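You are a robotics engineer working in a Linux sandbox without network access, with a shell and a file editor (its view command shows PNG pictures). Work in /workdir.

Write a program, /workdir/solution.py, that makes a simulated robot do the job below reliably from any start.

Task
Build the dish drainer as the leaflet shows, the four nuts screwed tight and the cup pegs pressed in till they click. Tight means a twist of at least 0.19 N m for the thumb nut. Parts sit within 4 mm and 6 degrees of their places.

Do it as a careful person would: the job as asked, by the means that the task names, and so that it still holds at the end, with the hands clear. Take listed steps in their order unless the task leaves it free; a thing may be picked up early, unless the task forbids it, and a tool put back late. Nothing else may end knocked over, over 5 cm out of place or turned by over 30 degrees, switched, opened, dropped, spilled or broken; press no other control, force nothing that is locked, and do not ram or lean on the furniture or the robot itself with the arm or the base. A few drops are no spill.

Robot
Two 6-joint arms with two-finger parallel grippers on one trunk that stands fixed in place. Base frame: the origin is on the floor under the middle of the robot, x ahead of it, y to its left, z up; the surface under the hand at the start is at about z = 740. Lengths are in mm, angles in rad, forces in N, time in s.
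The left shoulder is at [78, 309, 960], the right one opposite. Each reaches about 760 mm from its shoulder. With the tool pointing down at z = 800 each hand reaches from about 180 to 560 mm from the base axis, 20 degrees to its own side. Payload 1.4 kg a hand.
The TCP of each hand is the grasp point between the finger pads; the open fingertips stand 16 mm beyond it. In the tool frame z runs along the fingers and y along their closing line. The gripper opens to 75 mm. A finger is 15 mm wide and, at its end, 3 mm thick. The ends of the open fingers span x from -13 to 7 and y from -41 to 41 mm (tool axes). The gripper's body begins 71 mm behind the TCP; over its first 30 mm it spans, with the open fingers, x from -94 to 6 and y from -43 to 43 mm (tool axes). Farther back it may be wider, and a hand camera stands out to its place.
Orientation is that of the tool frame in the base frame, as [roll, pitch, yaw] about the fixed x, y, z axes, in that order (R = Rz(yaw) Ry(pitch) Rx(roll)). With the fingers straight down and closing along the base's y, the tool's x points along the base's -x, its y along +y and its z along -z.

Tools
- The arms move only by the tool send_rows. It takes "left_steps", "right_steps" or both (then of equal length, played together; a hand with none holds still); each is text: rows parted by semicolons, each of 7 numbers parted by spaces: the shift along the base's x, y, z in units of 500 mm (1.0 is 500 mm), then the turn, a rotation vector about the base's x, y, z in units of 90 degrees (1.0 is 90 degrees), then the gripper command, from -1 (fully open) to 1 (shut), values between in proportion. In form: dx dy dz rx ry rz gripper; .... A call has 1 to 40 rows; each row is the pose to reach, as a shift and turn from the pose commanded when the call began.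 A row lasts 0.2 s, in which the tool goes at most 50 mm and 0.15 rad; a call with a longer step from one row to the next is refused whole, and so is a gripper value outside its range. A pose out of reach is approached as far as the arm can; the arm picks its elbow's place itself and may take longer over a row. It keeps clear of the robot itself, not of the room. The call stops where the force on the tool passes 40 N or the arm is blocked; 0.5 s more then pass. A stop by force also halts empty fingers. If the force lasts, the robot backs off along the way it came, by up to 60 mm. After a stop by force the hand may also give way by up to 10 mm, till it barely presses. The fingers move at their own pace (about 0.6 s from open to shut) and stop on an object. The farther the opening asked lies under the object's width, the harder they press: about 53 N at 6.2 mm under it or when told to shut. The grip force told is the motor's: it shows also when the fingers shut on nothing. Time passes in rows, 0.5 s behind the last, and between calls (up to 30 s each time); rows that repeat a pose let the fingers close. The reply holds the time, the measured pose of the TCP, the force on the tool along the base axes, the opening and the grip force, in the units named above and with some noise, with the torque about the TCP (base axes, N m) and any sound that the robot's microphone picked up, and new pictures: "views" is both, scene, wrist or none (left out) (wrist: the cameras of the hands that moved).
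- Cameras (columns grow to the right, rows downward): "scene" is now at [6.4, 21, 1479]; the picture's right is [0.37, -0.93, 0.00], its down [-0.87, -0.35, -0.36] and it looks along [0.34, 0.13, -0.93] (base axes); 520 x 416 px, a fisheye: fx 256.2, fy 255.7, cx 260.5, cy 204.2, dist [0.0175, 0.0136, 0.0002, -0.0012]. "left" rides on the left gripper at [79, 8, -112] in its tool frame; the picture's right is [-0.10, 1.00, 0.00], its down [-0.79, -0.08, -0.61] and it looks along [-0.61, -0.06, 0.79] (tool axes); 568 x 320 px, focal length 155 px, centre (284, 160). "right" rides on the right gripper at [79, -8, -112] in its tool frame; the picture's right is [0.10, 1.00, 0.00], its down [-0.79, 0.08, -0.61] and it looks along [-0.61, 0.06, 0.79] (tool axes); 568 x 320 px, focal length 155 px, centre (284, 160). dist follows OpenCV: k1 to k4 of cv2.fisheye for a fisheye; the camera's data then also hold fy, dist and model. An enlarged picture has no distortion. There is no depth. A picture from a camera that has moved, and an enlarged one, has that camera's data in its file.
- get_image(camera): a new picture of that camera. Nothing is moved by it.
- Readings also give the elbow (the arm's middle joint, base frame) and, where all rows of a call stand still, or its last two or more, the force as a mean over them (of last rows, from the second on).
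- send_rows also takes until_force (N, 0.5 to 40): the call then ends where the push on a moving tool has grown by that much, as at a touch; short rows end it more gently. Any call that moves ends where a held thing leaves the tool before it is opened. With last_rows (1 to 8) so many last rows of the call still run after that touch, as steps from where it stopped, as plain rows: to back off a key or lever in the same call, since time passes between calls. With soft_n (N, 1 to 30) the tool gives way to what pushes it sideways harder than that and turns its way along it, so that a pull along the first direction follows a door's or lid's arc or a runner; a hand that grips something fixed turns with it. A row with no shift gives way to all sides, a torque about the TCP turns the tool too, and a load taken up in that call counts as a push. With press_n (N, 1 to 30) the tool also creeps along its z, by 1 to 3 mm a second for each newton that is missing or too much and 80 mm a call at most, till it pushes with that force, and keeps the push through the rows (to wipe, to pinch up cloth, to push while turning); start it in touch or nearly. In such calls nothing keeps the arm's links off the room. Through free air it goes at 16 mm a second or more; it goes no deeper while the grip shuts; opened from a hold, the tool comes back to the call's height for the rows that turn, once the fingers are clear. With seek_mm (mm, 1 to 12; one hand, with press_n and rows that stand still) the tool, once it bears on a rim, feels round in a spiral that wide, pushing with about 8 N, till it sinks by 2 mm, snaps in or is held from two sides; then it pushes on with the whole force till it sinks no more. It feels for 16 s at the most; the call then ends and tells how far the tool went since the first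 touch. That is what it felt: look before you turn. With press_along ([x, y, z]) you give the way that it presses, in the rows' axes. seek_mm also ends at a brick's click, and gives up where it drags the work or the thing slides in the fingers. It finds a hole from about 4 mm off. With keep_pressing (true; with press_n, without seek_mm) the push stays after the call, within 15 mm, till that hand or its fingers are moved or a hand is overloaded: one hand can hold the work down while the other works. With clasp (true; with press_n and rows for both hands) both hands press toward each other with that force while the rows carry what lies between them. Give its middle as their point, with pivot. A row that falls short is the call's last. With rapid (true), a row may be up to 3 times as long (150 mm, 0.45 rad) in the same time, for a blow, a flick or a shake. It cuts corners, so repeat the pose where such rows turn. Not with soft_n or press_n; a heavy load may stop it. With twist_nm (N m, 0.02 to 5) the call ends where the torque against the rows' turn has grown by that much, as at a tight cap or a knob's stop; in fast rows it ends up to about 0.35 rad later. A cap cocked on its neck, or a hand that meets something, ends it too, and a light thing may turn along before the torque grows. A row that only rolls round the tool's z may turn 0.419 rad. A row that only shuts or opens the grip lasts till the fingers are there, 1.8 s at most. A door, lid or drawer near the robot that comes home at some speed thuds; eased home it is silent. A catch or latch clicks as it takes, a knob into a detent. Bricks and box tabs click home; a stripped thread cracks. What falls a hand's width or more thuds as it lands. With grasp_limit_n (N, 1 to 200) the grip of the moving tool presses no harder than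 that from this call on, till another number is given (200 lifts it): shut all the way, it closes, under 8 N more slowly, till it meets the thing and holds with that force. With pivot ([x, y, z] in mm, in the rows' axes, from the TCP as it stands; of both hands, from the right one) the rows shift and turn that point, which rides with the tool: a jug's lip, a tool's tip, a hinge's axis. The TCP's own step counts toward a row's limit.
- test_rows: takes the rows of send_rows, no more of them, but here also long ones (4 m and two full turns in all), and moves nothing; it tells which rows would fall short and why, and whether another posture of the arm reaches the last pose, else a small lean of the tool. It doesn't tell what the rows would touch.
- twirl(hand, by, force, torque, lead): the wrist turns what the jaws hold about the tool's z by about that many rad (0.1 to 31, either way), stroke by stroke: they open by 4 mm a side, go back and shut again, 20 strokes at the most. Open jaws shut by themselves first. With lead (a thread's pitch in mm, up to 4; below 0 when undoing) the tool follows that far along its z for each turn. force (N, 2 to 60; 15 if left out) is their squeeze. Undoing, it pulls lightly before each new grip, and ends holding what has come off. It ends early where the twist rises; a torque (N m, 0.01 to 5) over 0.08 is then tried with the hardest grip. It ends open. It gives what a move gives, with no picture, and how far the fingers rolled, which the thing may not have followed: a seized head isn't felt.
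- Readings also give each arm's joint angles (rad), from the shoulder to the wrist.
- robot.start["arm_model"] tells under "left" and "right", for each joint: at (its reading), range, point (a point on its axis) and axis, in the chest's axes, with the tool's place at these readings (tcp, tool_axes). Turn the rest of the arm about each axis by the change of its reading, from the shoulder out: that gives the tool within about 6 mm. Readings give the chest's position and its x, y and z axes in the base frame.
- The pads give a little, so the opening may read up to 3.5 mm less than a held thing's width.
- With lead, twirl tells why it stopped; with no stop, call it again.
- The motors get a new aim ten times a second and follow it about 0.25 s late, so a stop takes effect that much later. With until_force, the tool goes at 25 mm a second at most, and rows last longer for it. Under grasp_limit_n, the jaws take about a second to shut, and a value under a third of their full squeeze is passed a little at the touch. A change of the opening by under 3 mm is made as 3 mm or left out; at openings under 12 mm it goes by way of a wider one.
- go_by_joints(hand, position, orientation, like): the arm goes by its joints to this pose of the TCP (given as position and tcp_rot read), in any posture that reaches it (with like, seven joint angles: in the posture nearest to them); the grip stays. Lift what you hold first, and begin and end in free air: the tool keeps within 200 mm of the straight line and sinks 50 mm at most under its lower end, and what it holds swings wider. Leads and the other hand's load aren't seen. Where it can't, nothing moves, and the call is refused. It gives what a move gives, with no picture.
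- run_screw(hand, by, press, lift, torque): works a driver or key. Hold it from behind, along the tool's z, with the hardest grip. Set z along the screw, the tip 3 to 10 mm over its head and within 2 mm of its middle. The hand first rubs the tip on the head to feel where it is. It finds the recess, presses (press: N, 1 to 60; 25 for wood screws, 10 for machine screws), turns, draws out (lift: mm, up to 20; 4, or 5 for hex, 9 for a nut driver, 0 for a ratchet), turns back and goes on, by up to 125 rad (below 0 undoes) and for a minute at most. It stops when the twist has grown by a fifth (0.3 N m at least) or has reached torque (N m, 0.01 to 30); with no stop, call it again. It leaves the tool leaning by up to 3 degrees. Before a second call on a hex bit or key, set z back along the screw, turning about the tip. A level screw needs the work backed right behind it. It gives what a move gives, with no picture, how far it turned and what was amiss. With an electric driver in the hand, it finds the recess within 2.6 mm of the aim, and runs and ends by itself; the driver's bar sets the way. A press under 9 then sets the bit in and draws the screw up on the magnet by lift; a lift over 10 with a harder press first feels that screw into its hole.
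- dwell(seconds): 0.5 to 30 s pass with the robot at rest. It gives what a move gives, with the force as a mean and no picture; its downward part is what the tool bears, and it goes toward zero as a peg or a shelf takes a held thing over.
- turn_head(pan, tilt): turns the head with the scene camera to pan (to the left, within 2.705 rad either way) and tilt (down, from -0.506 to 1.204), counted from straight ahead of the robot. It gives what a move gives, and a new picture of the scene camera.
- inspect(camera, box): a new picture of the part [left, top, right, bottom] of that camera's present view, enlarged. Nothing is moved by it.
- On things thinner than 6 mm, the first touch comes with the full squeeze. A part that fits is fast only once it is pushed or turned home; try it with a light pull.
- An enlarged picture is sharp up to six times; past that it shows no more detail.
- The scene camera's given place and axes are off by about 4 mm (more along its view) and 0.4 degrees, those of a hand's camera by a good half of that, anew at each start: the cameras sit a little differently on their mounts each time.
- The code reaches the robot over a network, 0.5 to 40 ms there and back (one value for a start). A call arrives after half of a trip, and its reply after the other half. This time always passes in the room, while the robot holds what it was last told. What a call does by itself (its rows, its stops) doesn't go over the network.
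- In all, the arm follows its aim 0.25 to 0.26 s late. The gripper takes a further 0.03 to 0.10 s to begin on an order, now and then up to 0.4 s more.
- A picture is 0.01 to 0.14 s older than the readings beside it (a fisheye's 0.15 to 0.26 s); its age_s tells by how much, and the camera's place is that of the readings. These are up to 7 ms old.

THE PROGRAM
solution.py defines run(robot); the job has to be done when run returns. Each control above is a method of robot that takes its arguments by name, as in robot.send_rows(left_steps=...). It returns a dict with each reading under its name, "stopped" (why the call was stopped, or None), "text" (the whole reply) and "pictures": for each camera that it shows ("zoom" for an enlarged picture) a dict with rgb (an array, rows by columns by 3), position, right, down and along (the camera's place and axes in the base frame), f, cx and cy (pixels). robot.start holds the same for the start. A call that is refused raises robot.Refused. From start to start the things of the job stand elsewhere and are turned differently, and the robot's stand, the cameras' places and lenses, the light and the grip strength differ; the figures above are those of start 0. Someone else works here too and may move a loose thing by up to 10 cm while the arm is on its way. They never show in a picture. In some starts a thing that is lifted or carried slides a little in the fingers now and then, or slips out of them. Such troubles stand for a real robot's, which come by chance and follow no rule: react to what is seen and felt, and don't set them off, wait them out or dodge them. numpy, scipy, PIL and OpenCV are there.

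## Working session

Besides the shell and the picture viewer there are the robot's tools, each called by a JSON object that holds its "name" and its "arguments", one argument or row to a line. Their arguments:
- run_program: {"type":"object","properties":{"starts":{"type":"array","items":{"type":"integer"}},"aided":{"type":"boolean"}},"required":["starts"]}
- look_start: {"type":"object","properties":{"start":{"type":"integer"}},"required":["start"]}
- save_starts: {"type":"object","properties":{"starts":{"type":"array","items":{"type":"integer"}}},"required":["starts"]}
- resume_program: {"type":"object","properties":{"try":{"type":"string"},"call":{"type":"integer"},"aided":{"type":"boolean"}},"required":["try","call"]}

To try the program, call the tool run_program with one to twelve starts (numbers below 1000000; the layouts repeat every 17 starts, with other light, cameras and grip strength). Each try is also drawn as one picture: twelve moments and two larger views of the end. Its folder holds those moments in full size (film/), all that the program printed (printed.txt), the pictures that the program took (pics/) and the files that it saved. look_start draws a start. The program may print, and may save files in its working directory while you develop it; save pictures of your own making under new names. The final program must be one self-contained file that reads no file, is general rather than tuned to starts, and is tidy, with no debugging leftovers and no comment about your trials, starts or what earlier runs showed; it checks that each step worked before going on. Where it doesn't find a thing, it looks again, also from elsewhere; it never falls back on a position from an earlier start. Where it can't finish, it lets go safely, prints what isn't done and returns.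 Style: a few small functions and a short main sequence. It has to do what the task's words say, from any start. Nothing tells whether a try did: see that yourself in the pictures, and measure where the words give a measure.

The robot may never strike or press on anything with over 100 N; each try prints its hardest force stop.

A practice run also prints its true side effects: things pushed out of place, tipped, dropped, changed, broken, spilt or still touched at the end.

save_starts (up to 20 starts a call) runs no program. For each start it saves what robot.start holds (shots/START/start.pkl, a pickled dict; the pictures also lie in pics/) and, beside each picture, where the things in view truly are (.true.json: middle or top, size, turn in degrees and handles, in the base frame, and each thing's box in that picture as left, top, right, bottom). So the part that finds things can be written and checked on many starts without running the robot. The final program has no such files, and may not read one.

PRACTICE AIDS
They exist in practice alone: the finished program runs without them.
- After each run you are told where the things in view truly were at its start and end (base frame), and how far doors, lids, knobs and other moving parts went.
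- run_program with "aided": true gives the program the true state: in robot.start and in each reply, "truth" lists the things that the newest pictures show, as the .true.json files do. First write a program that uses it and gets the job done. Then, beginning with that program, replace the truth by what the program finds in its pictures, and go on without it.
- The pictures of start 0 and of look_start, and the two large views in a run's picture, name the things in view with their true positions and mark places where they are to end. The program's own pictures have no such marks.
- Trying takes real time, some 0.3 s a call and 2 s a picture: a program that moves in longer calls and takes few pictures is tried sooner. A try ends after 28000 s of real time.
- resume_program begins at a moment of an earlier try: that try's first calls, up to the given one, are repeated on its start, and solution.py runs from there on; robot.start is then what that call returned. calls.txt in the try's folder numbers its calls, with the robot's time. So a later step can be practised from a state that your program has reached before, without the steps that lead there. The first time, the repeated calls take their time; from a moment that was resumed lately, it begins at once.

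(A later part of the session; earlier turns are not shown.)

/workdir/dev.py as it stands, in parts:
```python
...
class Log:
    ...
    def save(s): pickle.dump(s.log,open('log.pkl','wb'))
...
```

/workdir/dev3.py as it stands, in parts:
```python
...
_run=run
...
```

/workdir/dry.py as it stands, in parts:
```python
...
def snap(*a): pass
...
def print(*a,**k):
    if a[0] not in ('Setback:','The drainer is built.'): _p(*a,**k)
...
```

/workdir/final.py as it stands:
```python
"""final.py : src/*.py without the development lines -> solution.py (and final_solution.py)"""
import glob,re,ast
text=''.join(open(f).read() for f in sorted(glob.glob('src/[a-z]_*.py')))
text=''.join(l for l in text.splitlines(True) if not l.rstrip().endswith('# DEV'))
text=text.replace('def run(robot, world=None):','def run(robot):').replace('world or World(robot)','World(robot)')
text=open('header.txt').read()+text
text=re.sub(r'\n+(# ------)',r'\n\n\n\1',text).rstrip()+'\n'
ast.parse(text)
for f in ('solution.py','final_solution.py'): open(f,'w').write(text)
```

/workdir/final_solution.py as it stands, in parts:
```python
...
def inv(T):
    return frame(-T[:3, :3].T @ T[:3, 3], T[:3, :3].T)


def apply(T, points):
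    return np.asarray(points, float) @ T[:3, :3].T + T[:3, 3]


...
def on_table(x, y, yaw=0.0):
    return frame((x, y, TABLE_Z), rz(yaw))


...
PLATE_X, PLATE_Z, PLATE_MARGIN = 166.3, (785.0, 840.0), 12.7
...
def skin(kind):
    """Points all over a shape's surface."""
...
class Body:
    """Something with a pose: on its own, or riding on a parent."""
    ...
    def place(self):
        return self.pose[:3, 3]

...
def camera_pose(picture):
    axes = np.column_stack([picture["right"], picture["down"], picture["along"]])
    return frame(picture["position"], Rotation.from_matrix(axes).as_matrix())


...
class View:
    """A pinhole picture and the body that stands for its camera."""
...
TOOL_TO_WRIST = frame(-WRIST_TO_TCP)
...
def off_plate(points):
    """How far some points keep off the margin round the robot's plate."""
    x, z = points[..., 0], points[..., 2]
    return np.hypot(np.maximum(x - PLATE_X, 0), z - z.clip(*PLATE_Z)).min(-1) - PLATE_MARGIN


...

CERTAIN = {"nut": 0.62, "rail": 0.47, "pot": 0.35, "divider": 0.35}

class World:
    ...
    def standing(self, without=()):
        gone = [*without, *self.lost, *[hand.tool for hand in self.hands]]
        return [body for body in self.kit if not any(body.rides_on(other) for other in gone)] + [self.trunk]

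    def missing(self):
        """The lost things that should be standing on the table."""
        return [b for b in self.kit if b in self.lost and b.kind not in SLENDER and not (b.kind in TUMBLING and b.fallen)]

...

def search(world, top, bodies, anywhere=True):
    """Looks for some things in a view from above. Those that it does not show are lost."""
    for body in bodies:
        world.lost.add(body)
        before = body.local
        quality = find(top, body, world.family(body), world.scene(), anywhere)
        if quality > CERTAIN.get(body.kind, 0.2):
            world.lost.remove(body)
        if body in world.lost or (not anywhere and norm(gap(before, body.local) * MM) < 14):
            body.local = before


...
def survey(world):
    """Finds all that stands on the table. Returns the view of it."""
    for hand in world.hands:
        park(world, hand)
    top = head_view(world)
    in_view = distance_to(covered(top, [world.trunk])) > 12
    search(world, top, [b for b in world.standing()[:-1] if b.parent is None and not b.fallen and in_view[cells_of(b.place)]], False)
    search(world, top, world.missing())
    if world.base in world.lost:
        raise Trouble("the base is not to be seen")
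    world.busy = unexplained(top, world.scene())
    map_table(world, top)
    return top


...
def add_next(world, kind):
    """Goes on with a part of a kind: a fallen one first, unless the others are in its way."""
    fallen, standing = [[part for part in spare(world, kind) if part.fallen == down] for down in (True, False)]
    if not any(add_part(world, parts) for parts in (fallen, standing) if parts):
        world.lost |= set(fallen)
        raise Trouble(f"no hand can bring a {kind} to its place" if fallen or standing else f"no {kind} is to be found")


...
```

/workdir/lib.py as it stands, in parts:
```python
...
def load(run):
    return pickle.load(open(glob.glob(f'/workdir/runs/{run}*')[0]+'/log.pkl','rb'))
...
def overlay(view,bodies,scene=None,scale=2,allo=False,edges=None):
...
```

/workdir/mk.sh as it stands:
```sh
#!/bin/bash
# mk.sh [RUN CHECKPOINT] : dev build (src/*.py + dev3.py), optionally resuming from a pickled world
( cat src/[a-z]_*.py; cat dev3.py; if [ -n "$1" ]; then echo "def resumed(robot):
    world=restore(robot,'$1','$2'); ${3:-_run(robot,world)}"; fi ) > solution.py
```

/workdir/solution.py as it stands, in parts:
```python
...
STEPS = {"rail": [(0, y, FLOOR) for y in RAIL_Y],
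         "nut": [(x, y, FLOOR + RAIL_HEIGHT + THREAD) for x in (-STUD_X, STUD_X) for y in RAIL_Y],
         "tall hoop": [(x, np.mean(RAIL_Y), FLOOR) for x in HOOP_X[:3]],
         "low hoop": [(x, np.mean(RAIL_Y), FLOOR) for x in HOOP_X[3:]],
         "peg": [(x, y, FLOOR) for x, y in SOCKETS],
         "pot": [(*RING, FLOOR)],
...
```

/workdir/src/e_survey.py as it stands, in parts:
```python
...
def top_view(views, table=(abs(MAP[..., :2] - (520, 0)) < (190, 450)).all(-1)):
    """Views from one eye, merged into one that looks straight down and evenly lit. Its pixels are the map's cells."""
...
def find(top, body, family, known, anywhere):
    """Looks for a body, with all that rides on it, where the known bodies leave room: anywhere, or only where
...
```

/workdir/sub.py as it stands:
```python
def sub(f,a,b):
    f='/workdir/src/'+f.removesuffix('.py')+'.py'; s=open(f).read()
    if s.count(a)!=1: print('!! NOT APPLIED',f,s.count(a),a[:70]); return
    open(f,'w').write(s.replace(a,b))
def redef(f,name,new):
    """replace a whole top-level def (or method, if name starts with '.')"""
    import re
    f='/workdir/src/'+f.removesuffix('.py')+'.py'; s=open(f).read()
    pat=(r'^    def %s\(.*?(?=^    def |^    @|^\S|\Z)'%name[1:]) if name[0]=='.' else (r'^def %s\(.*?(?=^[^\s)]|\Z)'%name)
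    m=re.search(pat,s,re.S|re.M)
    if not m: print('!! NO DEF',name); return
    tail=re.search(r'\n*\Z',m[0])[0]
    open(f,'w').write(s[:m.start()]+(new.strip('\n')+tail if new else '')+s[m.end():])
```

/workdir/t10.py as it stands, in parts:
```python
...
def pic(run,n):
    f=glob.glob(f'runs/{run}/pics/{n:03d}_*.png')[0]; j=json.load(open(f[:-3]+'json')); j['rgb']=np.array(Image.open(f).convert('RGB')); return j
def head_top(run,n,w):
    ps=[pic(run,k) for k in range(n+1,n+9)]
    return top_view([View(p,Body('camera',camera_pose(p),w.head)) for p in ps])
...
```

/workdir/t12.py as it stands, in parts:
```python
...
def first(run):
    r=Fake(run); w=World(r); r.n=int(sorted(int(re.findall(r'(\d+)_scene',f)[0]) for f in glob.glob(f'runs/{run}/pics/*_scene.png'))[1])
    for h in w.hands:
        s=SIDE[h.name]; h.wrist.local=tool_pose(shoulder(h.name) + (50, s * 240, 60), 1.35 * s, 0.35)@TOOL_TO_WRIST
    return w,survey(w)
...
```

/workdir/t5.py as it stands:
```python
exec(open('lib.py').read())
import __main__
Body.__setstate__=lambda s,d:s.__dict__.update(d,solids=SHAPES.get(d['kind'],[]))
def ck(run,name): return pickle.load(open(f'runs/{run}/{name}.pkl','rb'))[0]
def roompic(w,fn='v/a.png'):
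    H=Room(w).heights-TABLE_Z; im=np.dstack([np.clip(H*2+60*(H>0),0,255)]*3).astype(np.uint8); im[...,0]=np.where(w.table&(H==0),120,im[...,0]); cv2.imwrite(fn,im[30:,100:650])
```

View /workdir/v/a.png

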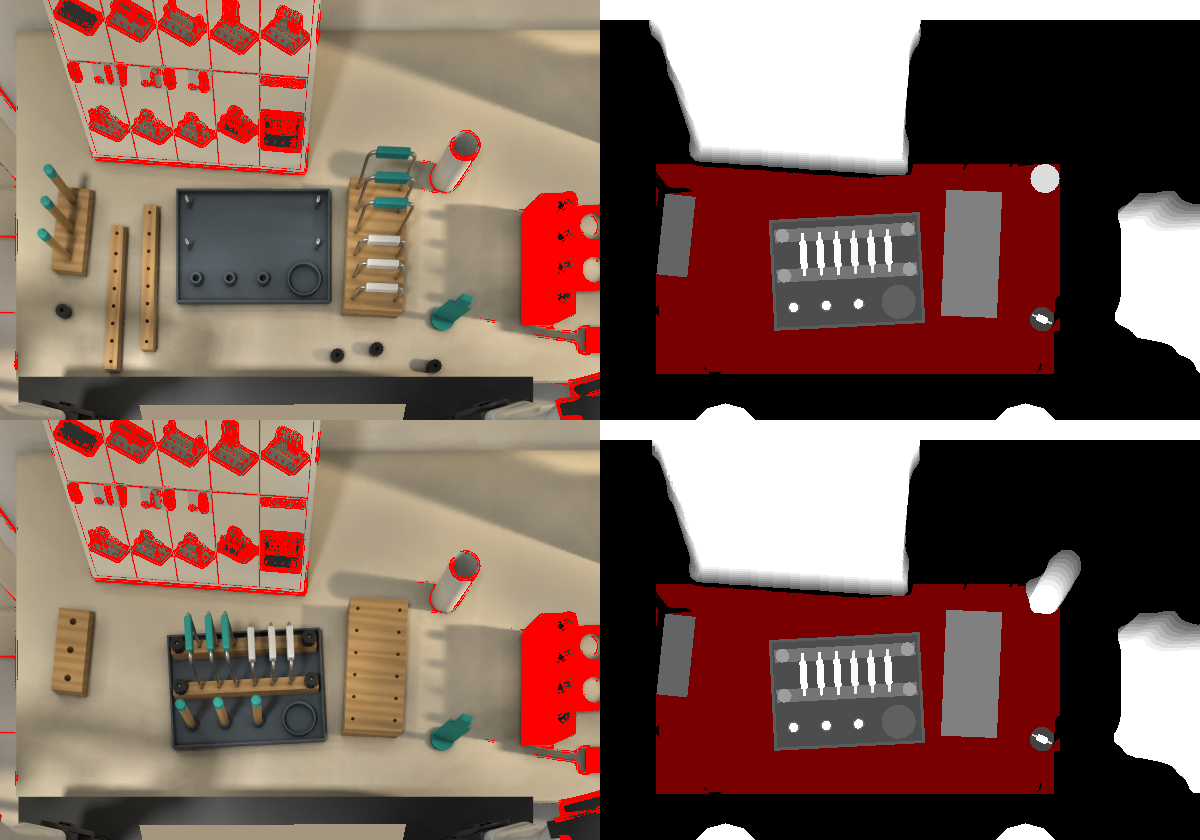

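```bash
cd /workdir && sed -n '100,125p' runs/072_start251/calls.txt | awk '{printf "%s:%s:%s ", $1,$2,substr($4,1,1)}'; echo; python - <<'EOF'
import glob,re,json
fs=sorted(glob.glob('runs/072_start251/pics/*.png'),key=lambda f:int(re.findall(r'(\d+)_[a-z]+.png',f)[0]))
for f in fs:
    n=int(re.findall(r'(\d+)_[a-z]+.png',f)[0])
    if 95<n<135: j=json.load(open(f[:-3]+'json')); print(f.split('/')[-1],j['position'],j['along'])
EOF
```

```text
100:183.2:s 101:184.1:s 102:184.8:s 103:184.9:i 104:185.0:i 105:194.1:s 106:196.5:s 107:197.4:s 108:198.1:s 109:202.3:s 110:210.8:s 111:213.2:s 112:216.9:s 113:220.5:s 114:229.1:s 115:229.8:s 116:232.3:s 117:233.1:s 118:241.0:s 119:241.9:s 120:242.6:s 121:242.7:i 122:244.3:s 123:245.1:s 124:245.8:s 125:246.5:s 
097_right.png [339.1, -77.0, 996.7] [0.341, 0.7818, -0.5219]
098_zoom.png [339.1, -77.0, 996.7] [0.341, 0.7818, -0.5218]
099_zoom.png [339.1, -77.0, 996.7] [0.341, 0.7818, -0.5218]
103_right.png [210.8, -226.3, 971.0] [0.7594, 0.5147, -0.3981]
104_zoom.png [210.8, -226.3, 971.0] [0.7594, 0.5147, -0.3981]
105_zoom.png [210.8, -226.3, 971.0] [0.7594, 0.5147, -0.3981]
110_right.png [211.1, 79.0, 1035.2] [0.8766, -0.006, -0.4812]
111_zoom.png [211.1, 79.0, 1035.2] [0.8766, -0.006, -0.4812]
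112_zoom.png [211.1, 79.0, 1035.2] [0.8766, -0.006, -0.4812]
115_right.png [37.3, 57.6, 994.8] [0.8627, 0.1473, -0.4838]
116_zoom.png [37.3, 57.6, 994.8] [0.8627, 0.1473, -0.4838]
117_zoom.png [37.3, 57.6, 994.7] [0.8627, 0.1473, -0.4838]
122_right.png [363.3, -5.4, 1037.7] [0.2681, -0.3804, -0.8852]
123_zoom.png [363.3, -5.4, 1037.7] [0.2681, -0.3804, -0.8852]
124_zoom.png [363.3, -5.4, 1037.7] [0.2681, -0.3804, -0.8852]
129_right.png [292.3, -212.1, 983.6] [-0.4183, 0.6783, -0.6041]
```

```bash
cd /workdir && cat > t14.py <<'EOF'
exec(open('t12.py').read().split("\nif __name__")[0])
V=False
w,top0=first('072_start251'); V=True
p=pic('072_start251',129); h=w.hands[1]
h.wrist.local=camera_pose(p)@inv(h.camera.local)@TOOL_TO_WRIST
top=top_view([View(p,h.camera)]); pot=w.kit[6]
search(w,top,w.missing()); print(pot in w.lost)
im=overlay(top,[pot],allo=True,scale=1)
Image.fromarray(np.hstack([im[150:,200:650],cv2.resize(p['rgb'],(532,300))])).save('v/a.png')
EOF
python t14.py
```

```text
find pot 0.08 [446.66 202.31 740.  ]
True
```

View /workdir/v/a.png

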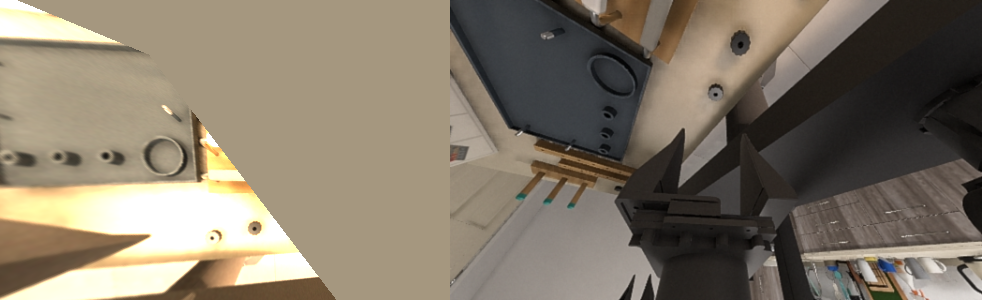

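```bash
cd /workdir && ls runs/072_start251/pics/*.png | sed 's/.*\///' | sort -n | awk -F_ '$1>124 && $1<150' | tr '\n' ' '; N=$(ls runs/072_start251/pics/*_left.png | sed 's/.*\///' | sort -n | awk -F_ '$1>129 {print $1+0; exit}'); sed -i "s/pic('072_start251',129); h=w.hands\[1\]/pic('072_start251',$N); h=w.hands[0]/" t14.py; echo $N; python t14.py
```

```text
129_right.png 140_left.png 144_left.png 145_zoom.png 140
find pot 0.29 [146.1   92.99 740.  ]
True
```

View /workdir/v/a.png

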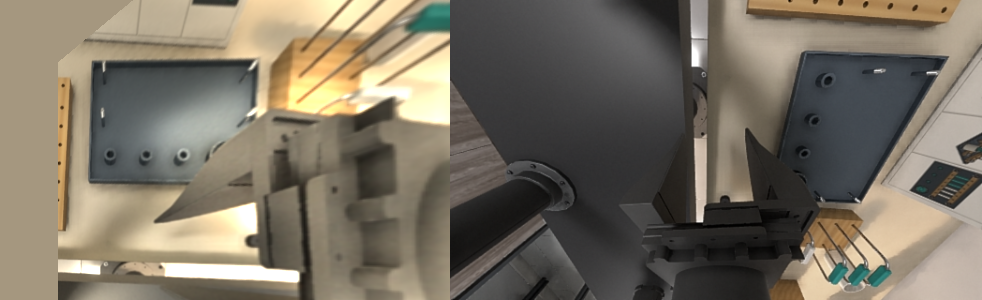

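```bash
cd /workdir && cat > t15.py <<'EOF'
exec(open('t10.py').read().split("if __name__")[0])
runs=sorted(glob.glob('runs/06[578]_start*')+glob.glob('runs/071_start*'))[int(sys.argv[1])::2]
for d in runs:
    run=d[5:]
    try:
        w=ck(run,'rail'); n=sorted(int(re.findall(r'(\d+)_scene',f)[0]) for f in glob.glob(f'{d}/pics/*_scene.png'))[1]; top=head_top(run,n,w)
    except Exception as e: continue
    out=[]
    for k in ('pot',):
        b=Body(k,on_table(0,0)); q=find(top,b,[b],w.standing(),True); out.append(f'{q:.2f}'+(f'@{b.place[:2].round()}' if q>.15 else ''))
    print(run[-3:],*out,end='; ',flush=True)
EOF
(timeout 170 python t15.py 0 > v/o0.txt & timeout 170 python t15.py 1 > v/o1.txt; wait); cat v/o0.txt v/o1.txt
```

```text
189 0.15; 191 0.05; 194 0.13; 196 0.09; 200 0.07; 202 0.14; 204 0.13; 207 0.11; 210 0.06; 213 0.07; 216 0.10; 218 0.07; 221 0.11; 225 0.13; 228 0.17@[336.  88.]; 230 0.05; 233 0.12; 236 0.34@[ 660. -160.]; 238 0.13; 240 0.09; 242 0.08; 244 0.22@[ 681. -161.]; 246 0.16@[696.  -2.]; 248 0.10; 190 0.13; 193 0.17@[ 675. -160.]; 195 0.14; 198 0.14; 201 0.10; 203 0.17@[766.  22.]; 205 0.10; 209 0.09; 212 0.18@[874. 428.]; 214 0.13; 217 0.11; 220 0.19@[772.  22.]; 223 0.16@[ 723. -176.]; 226 0.07; 229 0.15@[705.  -2.]; 232 0.10; 235 0.08; 237 0.22@[767.  23.]; 239 0.12; 241 0.17@[132. 669.]; 243 0.06; 245 0.13; 247 0.04; 249 0.10; 
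```

```bash
cd /workdir && for f in runs/06[578]_start*/debug.txt runs/071*/debug.txt; do awk -v f=${f:5:12} '/^find/{k=$2; q=$3; if($3=="holder"){k=$2"h";q=$4}; last=$0; if(hand) print f, $0} /\[s[0-9]+ c/{} /^camera/{cal=1} /^zero/{z++; if(z==2) hand=1} /^CHECKPOINT/{exit}' $f; done | cut -c1-70 | head -30; echo; for k in divider rail; do grep -h "^find $k" runs/06[578]_start*/debug.txt runs/071*/debug.txt | awk '{print $3}' | sort -n | head -14 | tr '\n' ' '; echo; done
cat > e1.py <<'EOF'
exec(open('sub.py').read())
sub('g_world','"pot": 0.35, "divider"','"pot": 0.24, "divider"')
sub('g_world','''def search(world, top, bodies, anywhere=True):
    """Looks for some things in a view from above. Those that it does not show are lost."""
''','''def search(world, top, bodies, anywhere=True, least=0.2):
    """Looks for some things in a view from above. Those that it does not show, or shows only inside the robot, are lost."""
''')
sub('g_world','''        if quality > CERTAIN.get(body.kind, 0.2):
''','''        if quality > max(CERTAIN.get(body.kind, 0), least) and off_plate(apply(body.pose, skin(body.kind))) > -PLATE_MARGIN:
''')
sub('g_world','''                search(world, top, world.missing())
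                snap([top], world.standing()[:-1], world, "hand")''','''                search(world, top, world.missing(), least=0.4)
                snap([top], world.standing()[:-1], world, "hand")''')
sub('i_main','''        world.lost |= set(fallen)
''','''        world.lost |= {part for part in fallen + standing if not part.parent}
''')
EOF
python e1.py; diff -r bak_072 src
```

```text
065_start196 find nut 0.55 [180.1 -51.6 740. ]
065_start196 find nut 0.51 [634.9 -70.7 740. ]
065_start196 find nut 0.59 [ 238.8 -357.   740. ]
065_start196 find nut 0.36 [614.8 -85.7 740. ]
065_start196 find nut 0.84 [179.6 -48.2 740. ]
067_start213 find nut 0.72 [179.8 -55.  740. ]
068_start230 find nut 1.0 [182.4 -54.8 740. ]
071_start247 find nut 0.7 [181.8 -55.5 740. ]

0.72 0.74 0.74 0.74 0.75 0.75 0.76 0.76 0.77 0.78 0.78 0.79 0.79 0.8 
0.55 0.55 0.56 0.57 0.57 0.58 0.58 0.58 0.58 0.6 0.61 0.61 0.62 0.62 
diff -r bak_072/g_world.py src/g_world.py
3c3
< CERTAIN = {"nut": 0.62, "rail": 0.47, "pot": 0.35, "divider": 0.35}
---
> CERTAIN = {"nut": 0.62, "rail": 0.47, "pot": 0.24, "divider": 0.35}
60,61c60,61
< def search(world, top, bodies, anywhere=True):
<     """Looks for some things in a view from above. Those that it does not show are lost."""
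---
> def search(world, top, bodies, anywhere=True, least=0.2):
>     """Looks for some things in a view from above. Those that it does not show, or shows only inside the robot, are lost."""
67c67
<         if quality > CERTAIN.get(body.kind, 0.2):
---
>         if quality > max(CERTAIN.get(body.kind, 0), least) and off_plate(apply(body.pose, skin(body.kind))) > -PLATE_MARGIN:
122c122
<                 search(world, top, world.missing())
---
>                 search(world, top, world.missing(), least=0.4)
diff -r bak_072/i_main.py src/i_main.py
70c70
<         world.lost |= set(fallen)
---
>         world.lost |= {part for part in fallen + standing if not part.parent}
```

```bash
cd /workdir && ./mk.sh && cat >> solution.py <<'EOF'
def resumed(robot):
    [STEPS.pop(k) for k in list(STEPS)[:5]]; _run(robot)
EOF
python -c "import ast;ast.parse(open('solution.py').read())" && python t12.py | grep -E "pot|^\("
```

```text
find pot 0.3 [ 584.91 -339.56  740.  ]
(np.float64(0.3491433514386889), <__main__.Hand object at 0x7fd745f41a90>)
check pot 0.32 [ 584.18 -339.07  740.  ]
(np.float64(0.3491433514386889), <__main__.Hand object at 0x7fd745f41a90>)
```

{"name": "run_program", "arguments": {
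  "starts": [251],
  "aided": true
}}

```text
start 251: the program ran to its end; ended at 367 s after 253 calls; force stops 0; side effects: none; picture: runs/073_start251/film.png
truly, at the start (base frame, mm): drainer base middle [441.0, 44.0, 761.0], turned -90.0 degrees; drainer rail middle [377.0, 247.0, 750.0], turned -1.0 degrees; drainer rail middle [339.0, 314.0, 750.0], turned -3.0 degrees; tall hoop middle [537.0, -197.0, 806.0], turned -3.0 degrees; tall hoop middle [495.0, -195.0, 806.0], turned -3.0 degrees; tall hoop middle [453.0, -193.0, 806.0], turned -3.0 degrees; low hoop middle [411.0, -191.0, 788.0], turned -3.0 degrees; low hoop middle [369.0, -190.0, 788.0], turned -3.0 degrees; low hoop middle [327.0, -188.0, 788.0], turned -3.0 degrees; cutlery pot middle [583.0, -338.0, 780.0], turned 149.0 degrees; pot divider middle [303.0, -333.0, 790.0], turned -114.0 degrees; thumb nut middle [316.0, 419.0, 747.0], turned 18.0 degrees; thumb nut middle [240.0, -199.0, 747.0], turned 89.0 degrees; thumb nut middle [207.0, -314.0, 747.0], turned 49.0 degrees; thumb nut middle [228.0, -122.0, 747.0], turned -130.0 degrees; cup peg middle [415.0, 404.0, 795.0], turned -95.0 degrees
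truly, at the end (base frame, mm): drainer base middle [441.0, 44.0, 761.0], turned -90.0 degrees; drainer rail middle [377.0, 247.0, 750.0], turned -1.0 degrees; drainer rail middle [339.0, 314.0, 750.0], turned -3.0 degrees; tall hoop middle [537.0, -197.0, 806.0], turned -3.0 degrees; tall hoop middle [495.0, -195.0, 806.0], turned -3.0 degrees; tall hoop middle [453.0, -193.0, 806.0], turned -3.0 degrees; low hoop middle [411.0, -191.0, 788.0], turned -3.0 degrees; low hoop middle [369.0, -190.0, 788.0], turned -3.0 degrees; low hoop middle [327.0, -188.0, 788.0], turned -3.0 degrees; cutlery pot middle [375.0, -57.0, 789.0], turned -133.0 degrees; pot divider middle [374.0, -58.0, 803.0], turned -90.0 degrees; thumb nut middle [316.0, 419.0, 747.0], turned 18.0 degrees; thumb nut middle [240.0, -199.0, 747.0], turned 89.0 degrees; thumb nut middle [207.0, -314.0, 747.0], turned 49.0 degrees; thumb nut middle [228.0, -122.0, 747.0], turned -130.0 degrees; cup peg middle [415.0, 404.0, 795.0], turned -95.0 degrees
The drainer is built.
real time 217
```

```bash
cd /workdir && python final.py && python unused.py; python -c "import solution; print('ok', solution.run)"; grep -n "resumed\|DEV\|truth\|open(" solution.py | head; wc -l solution.py; diff final_072.py solution.py
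```

```text
unused top []
unused attrs set()
undefined? rate {'on_map', 'tips', 'ways', 'part', 'wire', 'maps', 'tops'}
undefined? at {'nut', 'tilt'}
undefined? sweep {'hand', 'at'}
longest line 148 16
ok <function run at 0x7f6223c34680>
2200 solution.py
1341c1341
< CERTAIN = {"nut": 0.62, "rail": 0.47, "pot": 0.35, "divider": 0.35}
---
> CERTAIN = {"nut": 0.62, "rail": 0.47, "pot": 0.24, "divider": 0.35}
1398,1399c1398,1399
< def search(world, top, bodies, anywhere=True):
<     """Looks for some things in a view from above. Those that it does not show are lost."""
---
> def search(world, top, bodies, anywhere=True, least=0.2):
>     """Looks for some things in a view from above. Those that it does not show, or shows only inside the robot, are lost."""
1404c1404
<         if quality > CERTAIN.get(body.kind, 0.2):
---
>         if quality > max(CERTAIN.get(body.kind, 0), least) and off_plate(apply(body.pose, skin(body.kind))) > -PLATE_MARGIN:
1457c1457
<                 search(world, top, world.missing())
---
>                 search(world, top, world.missing(), least=0.4)
2110c2110
<         world.lost |= set(fallen)
---
>         world.lost |= {part for part in fallen + standing if not part.parent}
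```

```bash
cd /workdir && rm -rf bak_074 && cp -r src bak_074 && cp solution.py final_074.py && sed -n 1335,1470p solution.py && sed -n 2060,2200p solution.py
```

```text
                heapq.heappush(queue, (so_far + step + to_go[i], so_far + step, path + [i]))
    raise Trouble(f"the {hand.name} hand finds no free way to {goal[:3, 3].round()}")


# ---------------------------------------------------------------- what the robot knows of the table

CERTAIN = {"nut": 0.62, "rail": 0.47, "pot": 0.24, "divider": 0.35}


class World:
    def __init__(self, robot):
        self.robot, self.hands = robot, [Hand(robot, name) for name in SIDE]
        kinds = ["base", "hoop holder", "peg holder", "rail", "rail", "divider", "pot"] + ["nut"] * 4
        self.kit = [Body(kind, on_table(0, 0)) for kind in kinds]
        self.base, hoops, pegs = self.kit[:3]
        self.kit += [Body("tall hoop" if i > 2 else "low hoop", frame(seat), hoops) for i, seat in enumerate(HOLDER_SEATS)]
        self.kit += [Body("peg", frame((55 * i, 0, 5)), pegs) for i in (-1, 0, 1)]
        self.head, self.trunk = Body("head", np.eye(4)), Body("trunk", np.eye(4))
        self.lost, self.untight = set(self.kit[:len(kinds)]), []
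        self.clutter, self.table, self.busy = np.full(MAP_SIZE, TABLE_Z, np.float32), np.zeros(MAP_SIZE, bool), None
        self.holders, self.slid, self.stuck = [hoops, pegs], {body: np.zeros(3) for body in self.kit}, set()
        self.unseen, self.doubts, self.step, self.whim = collections.Counter(), [], None, 0

    def standing(self, without=()):
        gone = [*without, *self.lost, *[hand.tool for hand in self.hands]]
        return [body for body in self.kit if not any(body.rides_on(other) for other in gone)] + [self.trunk]

    def missing(self):
        """The lost things that should be standing on the table."""
        return [b for b in self.kit if b in self.lost and b.kind not in SLENDER and not (b.kind in TUMBLING and b.fallen)]

    def scene(self):
        return self.standing() + [body for hand in self.hands for body in hand.bodies + [hand.held] if body]

    def family(self, body):
        return [other for other in self.kit if other.rides_on(body)]


def travel(world, hand, goal, opening=None):
    """Takes a hand to a pose, with the other one out of the way."""
    for other in world.hands:
        if other is not hand:
            park(world, other)
    move(world, hand, goal, opening)


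def move(world, hand, goal, opening=None):
    stops = plan_route(Room(world), hand, goal, max(hand.opening, opening or 0))
    if norm(hand.true_pose(stops[0])[:3, 3] - hand.pose[:3, 3]) > 5:
        hand.go(hand.true_pose(stops[0]), 25)
    if opening is not None:
        hand.grip = 1 - 2 * opening / FULL_OPENING
    hand.swing(stops[1:])
    hand.go(goal, 20)


def park(world, hand):
    s = SIDE[hand.name]
    aside = tool_pose(shoulder(hand.name) + (50, s * 240, 60), 1.35 * s, 0.35)
    if norm(hand.pose[:3, 3] - aside[:3, 3]) > 30:
        move(world, hand, aside)


def search(world, top, bodies, anywhere=True, least=0.2):
    """Looks for some things in a view from above. Those that it does not show, or shows only inside the robot, are lost."""
    for body in bodies:
        world.lost.add(body)
        before = body.local
        quality = find(top, body, world.family(body), world.scene(), anywhere)
        if quality > max(CERTAIN.get(body.kind, 0), least) and off_plate(apply(body.pose, skin(body.kind))) > -PLATE_MARGIN:
            world.lost.remove(body)
        if body in world.lost or (not anywhere and norm(gap(before, body.local) * MM) < 14):
            body.local = before


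def map_table(world, top):
    """Notes where the table is sure to be, and what else stands around."""
    busy = world.busy & unexplained(top, world.standing())
    if not any(way.any() for way in world.slid.values()):
        points = extent(world.standing()[:-1])
        box = hull_mask(corners(*zip(points.min(0), points.max(0))))
        world.table |= hull_mask(points) | (box & (distance_to(busy) > 10) & paint_masks(top)[PAINT["table"]])
    world.clutter = clutter_heights(top, busy & (MAP[..., 0] > MAP[world.table][:, 0].min()))


def head_view(world):
    """The table from above, through the head's camera. At first the robot's own plate shows how far that camera is off."""
    world.robot.turn_head(pan=0.0, tilt=1.0)
    boxes = [[left, top, left + 110, top + 110] for top in (100, 200) for left in (55, 155, 255, 355)]
    pictures = [world.robot.inspect(camera="scene", box=box)["pictures"]["zoom"] for box in boxes]
    views = [View(picture, Body("camera", camera_pose(picture), world.head)) for picture in pictures]
    if world.base in world.lost:
        top, plate = top_view(views), Body("plate", np.eye(4))
        best_nudge(top, [plate], plate, lattice((16, 17), (16, 17), 0, 0, 0, 0), [plate], spacing=2)
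        fit([top], [plate], [loose(plate, 7, 7, 8, 0, 0, 0.007)], [plate], (6, 4, 3, 2), 1)
        world.head.local = inv(plate.local) @ world.head.local
    return top_view(views)


def survey(world):
    """Finds all that stands on the table. Returns the view of it."""
    for hand in world.hands:
        park(world, hand)
    top = head_view(world)
    in_view = distance_to(covered(top, [world.trunk])) > 12
    search(world, top, [b for b in world.standing()[:-1] if b.parent is None and not b.fallen and in_view[cells_of(b.place)]], False)
    search(world, top, world.missing())
    if world.base in world.lost:
        raise Trouble("the base is not to be seen")
    world.busy = unexplained(top, world.scene())
    map_table(world, top)
    return top


def search_by_hand(world):
    """Looks for the lost things with the hands' cameras, first where the robot hides the table from its head."""
    for x, y in itertools.product((210, 400, 600), (-100, 100, -330, 330)):
        hand = world.hands[y < 0]
        if world.missing() and not hand.held:
            for pose in viewpoints(world, hand, np.array([x, y, TABLE_Z]), 1, (150, 200)):
                travel(world, hand, pose)
                top = top_view([hand.view()])
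                search(world, top, world.missing(), least=0.4)


def search_fallen(world, top, part, places):
    """Looks for a part that may lie any way round, or in one of some places on the base: roughly from the head, then from close by.
    One that stands on the table is left to the next survey."""
    tops, views, known, before = [top], [], world.standing(), part.local
    part.local = tumbled_poses(tops, part, known, 1)[0]
    points = apply(part.pose, skin(part.kind))
    hand = world.hands[int(points[:, 1].mean() < 0)]
    for pose in viewpoints(world, hand, points.mean(0), 3, (170, 230), 0.55, 0.3):
        travel(world, hand, pose, None if hand.held else FULL_OPENING)
        view = hand.view()
        view.camera = Body("camera", view.camera.pose)
    built = [b.local[:3, 3] for b in world.kit if b.kind == kind and b.parent is world.base]
    return [place for place in STEPS[kind] if all(norm(place - other) > 12 for other in built)]


def jobs_left(world, now):
    jobs = []
    for kind in STEPS:
        sides = {"left" if b.place[1] > 0 else "right" for b in spare(world, kind)}
        hands = list(SIDE) if kind == "nut" or not sides else sides
        jobs += [(hands, place, 1 if kind == now else 0.5) for place in open_places(world, kind)]
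    return jobs


def choose_places(world, kind, parts):
    """The places to fill next: the farthest from the parts first, so that nothing is in the way later."""
    places, side = open_places(world, kind), shoulder("left" if parts[0].place[1] > 0 else "right")
    return places if kind == "nut" or parts[0].fallen else [max(places, key=lambda place: norm(apply(world.base.pose, place) - side))]


def easiest(world, parts):
    """The easiest transfer of one of some like parts into the drainer, and its place there."""
    places = [frame(place) for place in choose_places(world, parts[0].kind, parts)]
    options = [(plan_transfer(room, world.hands, part, world.base.pose @ goal), goal)
               for part in parts for room in [Room(world, [part])] for goal in places]
    return min(options, key=lambda option: option[0].cost)


def add_part(world, parts):
    """Builds in the easiest of some like parts. If even that is awkward, hands it on by way of the table or makes room for it.
    Tells whether there was anything that it could do."""
    plan, goal = easiest(world, parts)
    if plan.cost > 3 and not plan.part.parent:
        cost, first, spot = plan_rest(world, plan.part, world.base.pose @ goal)
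        if cost < plan.cost:
            carry(world, first, spot, None)
            return True
    if plan.cost > 3:
        cost, thing, shift = plan_room(world, plan.part, lambda: easiest(world, [plan.part])[0].cost)
        if cost + 1.2 < plan.cost:
            slide_aside(world, thing, shift)
            return True
    if plan.hand:
        carry(world, plan, goal, world.base)
    return bool(plan.hand)


def add_next(world, kind):
    """Goes on with a part of a kind: a fallen one first, unless the others are in its way."""
    fallen, standing = [[part for part in spare(world, kind) if part.fallen == down] for down in (True, False)]
    if not any(add_part(world, parts) for parts in (fallen, standing) if parts):
        world.lost |= {part for part in fallen + standing if not part.parent}
        raise Trouble(f"no hand can bring a {kind} to its place" if fallen or standing else f"no {kind} is to be found")


def do_step(world, kind):
    """Builds in all parts of one kind; each nut or peg is made fast before the next is fetched."""
    if world.step != kind:
        return_holders(world)
        world.step = kind
    world.stuck.clear()
    while not slide_aside(world, world.base, plan_shift(world, jobs_left(world, kind))):
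        continue
    for _ in range(20):
        if world.untight:
            {"nut": screw, "peg": press}[kind](world, world.untight[0])
            world.untight.pop(0)
        elif open_places(world, kind):
            add_next(world, kind)
        else:
            return
        world.whim = 0
    raise Trouble(f"the {kind}s get no nearer to their places")


def build(world):
    """Goes through the leaflet's steps from wherever the work stands."""
    for hand in world.hands:
        if hand.held and hand.errands and world.unseen[hand.held] < 3:
            give(world, hand, *hand.errands.pop(0))
        elif hand.held:
            give(world, hand, free_spot(world, hand), None)
    for kind in STEPS:
        if open_places(world, kind) or any(part.kind == kind for part in world.untight):
            do_step(world, kind)
    hoops = [b for b in world.standing() if b.kind == "tall hoop"]
    for _ in range(3):
        if not [hoop for hoop in sorted(hoops, key=lambda b: -b.local[0, 3]) if straighten(world, hoop)]:
            break


def get_ready(world):
    """Frees the hands from where they are, takes stock of the table and makes sure of the arms."""
    for hand in world.hands:
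        back_off(world, hand)
    top = survey(world)
    for hand in world.hands:
        if len(hand.sightings) < 4:
            calibrate_camera(world, hand)
            calibrate_arm(world, hand)
    search_by_hand(world)
    map_table(world, top)
    for part in [part for part in world.kit if part in world.lost and part.kind in TUMBLING]:
        search_fallen(world, top, part, open_places(world, part.kind))
        top = survey(world)


def attempt(*steps):
    """Runs some steps till one fails. Tells whether all worked."""
    try:
        for step in steps:
            step()
        return True
    except Exception as trouble:
        print("Setback:", trouble)
        return False


def leave_off(world, hand):
    """Sets down what a hand still holds, where it came from or else on the table, and takes the hand away."""
    attempt(lambda: back_off(world, hand))
    if hand.held:
        attempt(lambda: give(world, hand, *hand.origin))
    if hand.held:
        attempt(lambda: back_off(world, hand), lambda: give(world, hand, free_spot(world, hand), None))
    attempt(lambda: back_off(world, hand), lambda: park(world, hand))


def left_to_do(world):
    return ([f"{kind} not built in" for kind in STEPS for _ in open_places(world, kind)]
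            + [f"{part.kind} not fast" for part in world.untight]
            + [f"{holder.kind} not put back" for holder in world.holders if norm(world.slid[holder]) > 50])


def run(robot):
    world, setbacks = World(robot), collections.Counter()
    while max(setbacks.values(), default=0) < 7 and not attempt(lambda: get_ready(world), lambda: build(world)):
        setbacks[len(left_to_do(world))] += 1
        world.whim = setbacks[len(left_to_do(world))] - 1
    for hand in world.hands:
        leave_off(world, hand)
    print("Not done: " + ", ".join(left_to_do(world)) if left_to_do(world) else "The drainer is built.")
```

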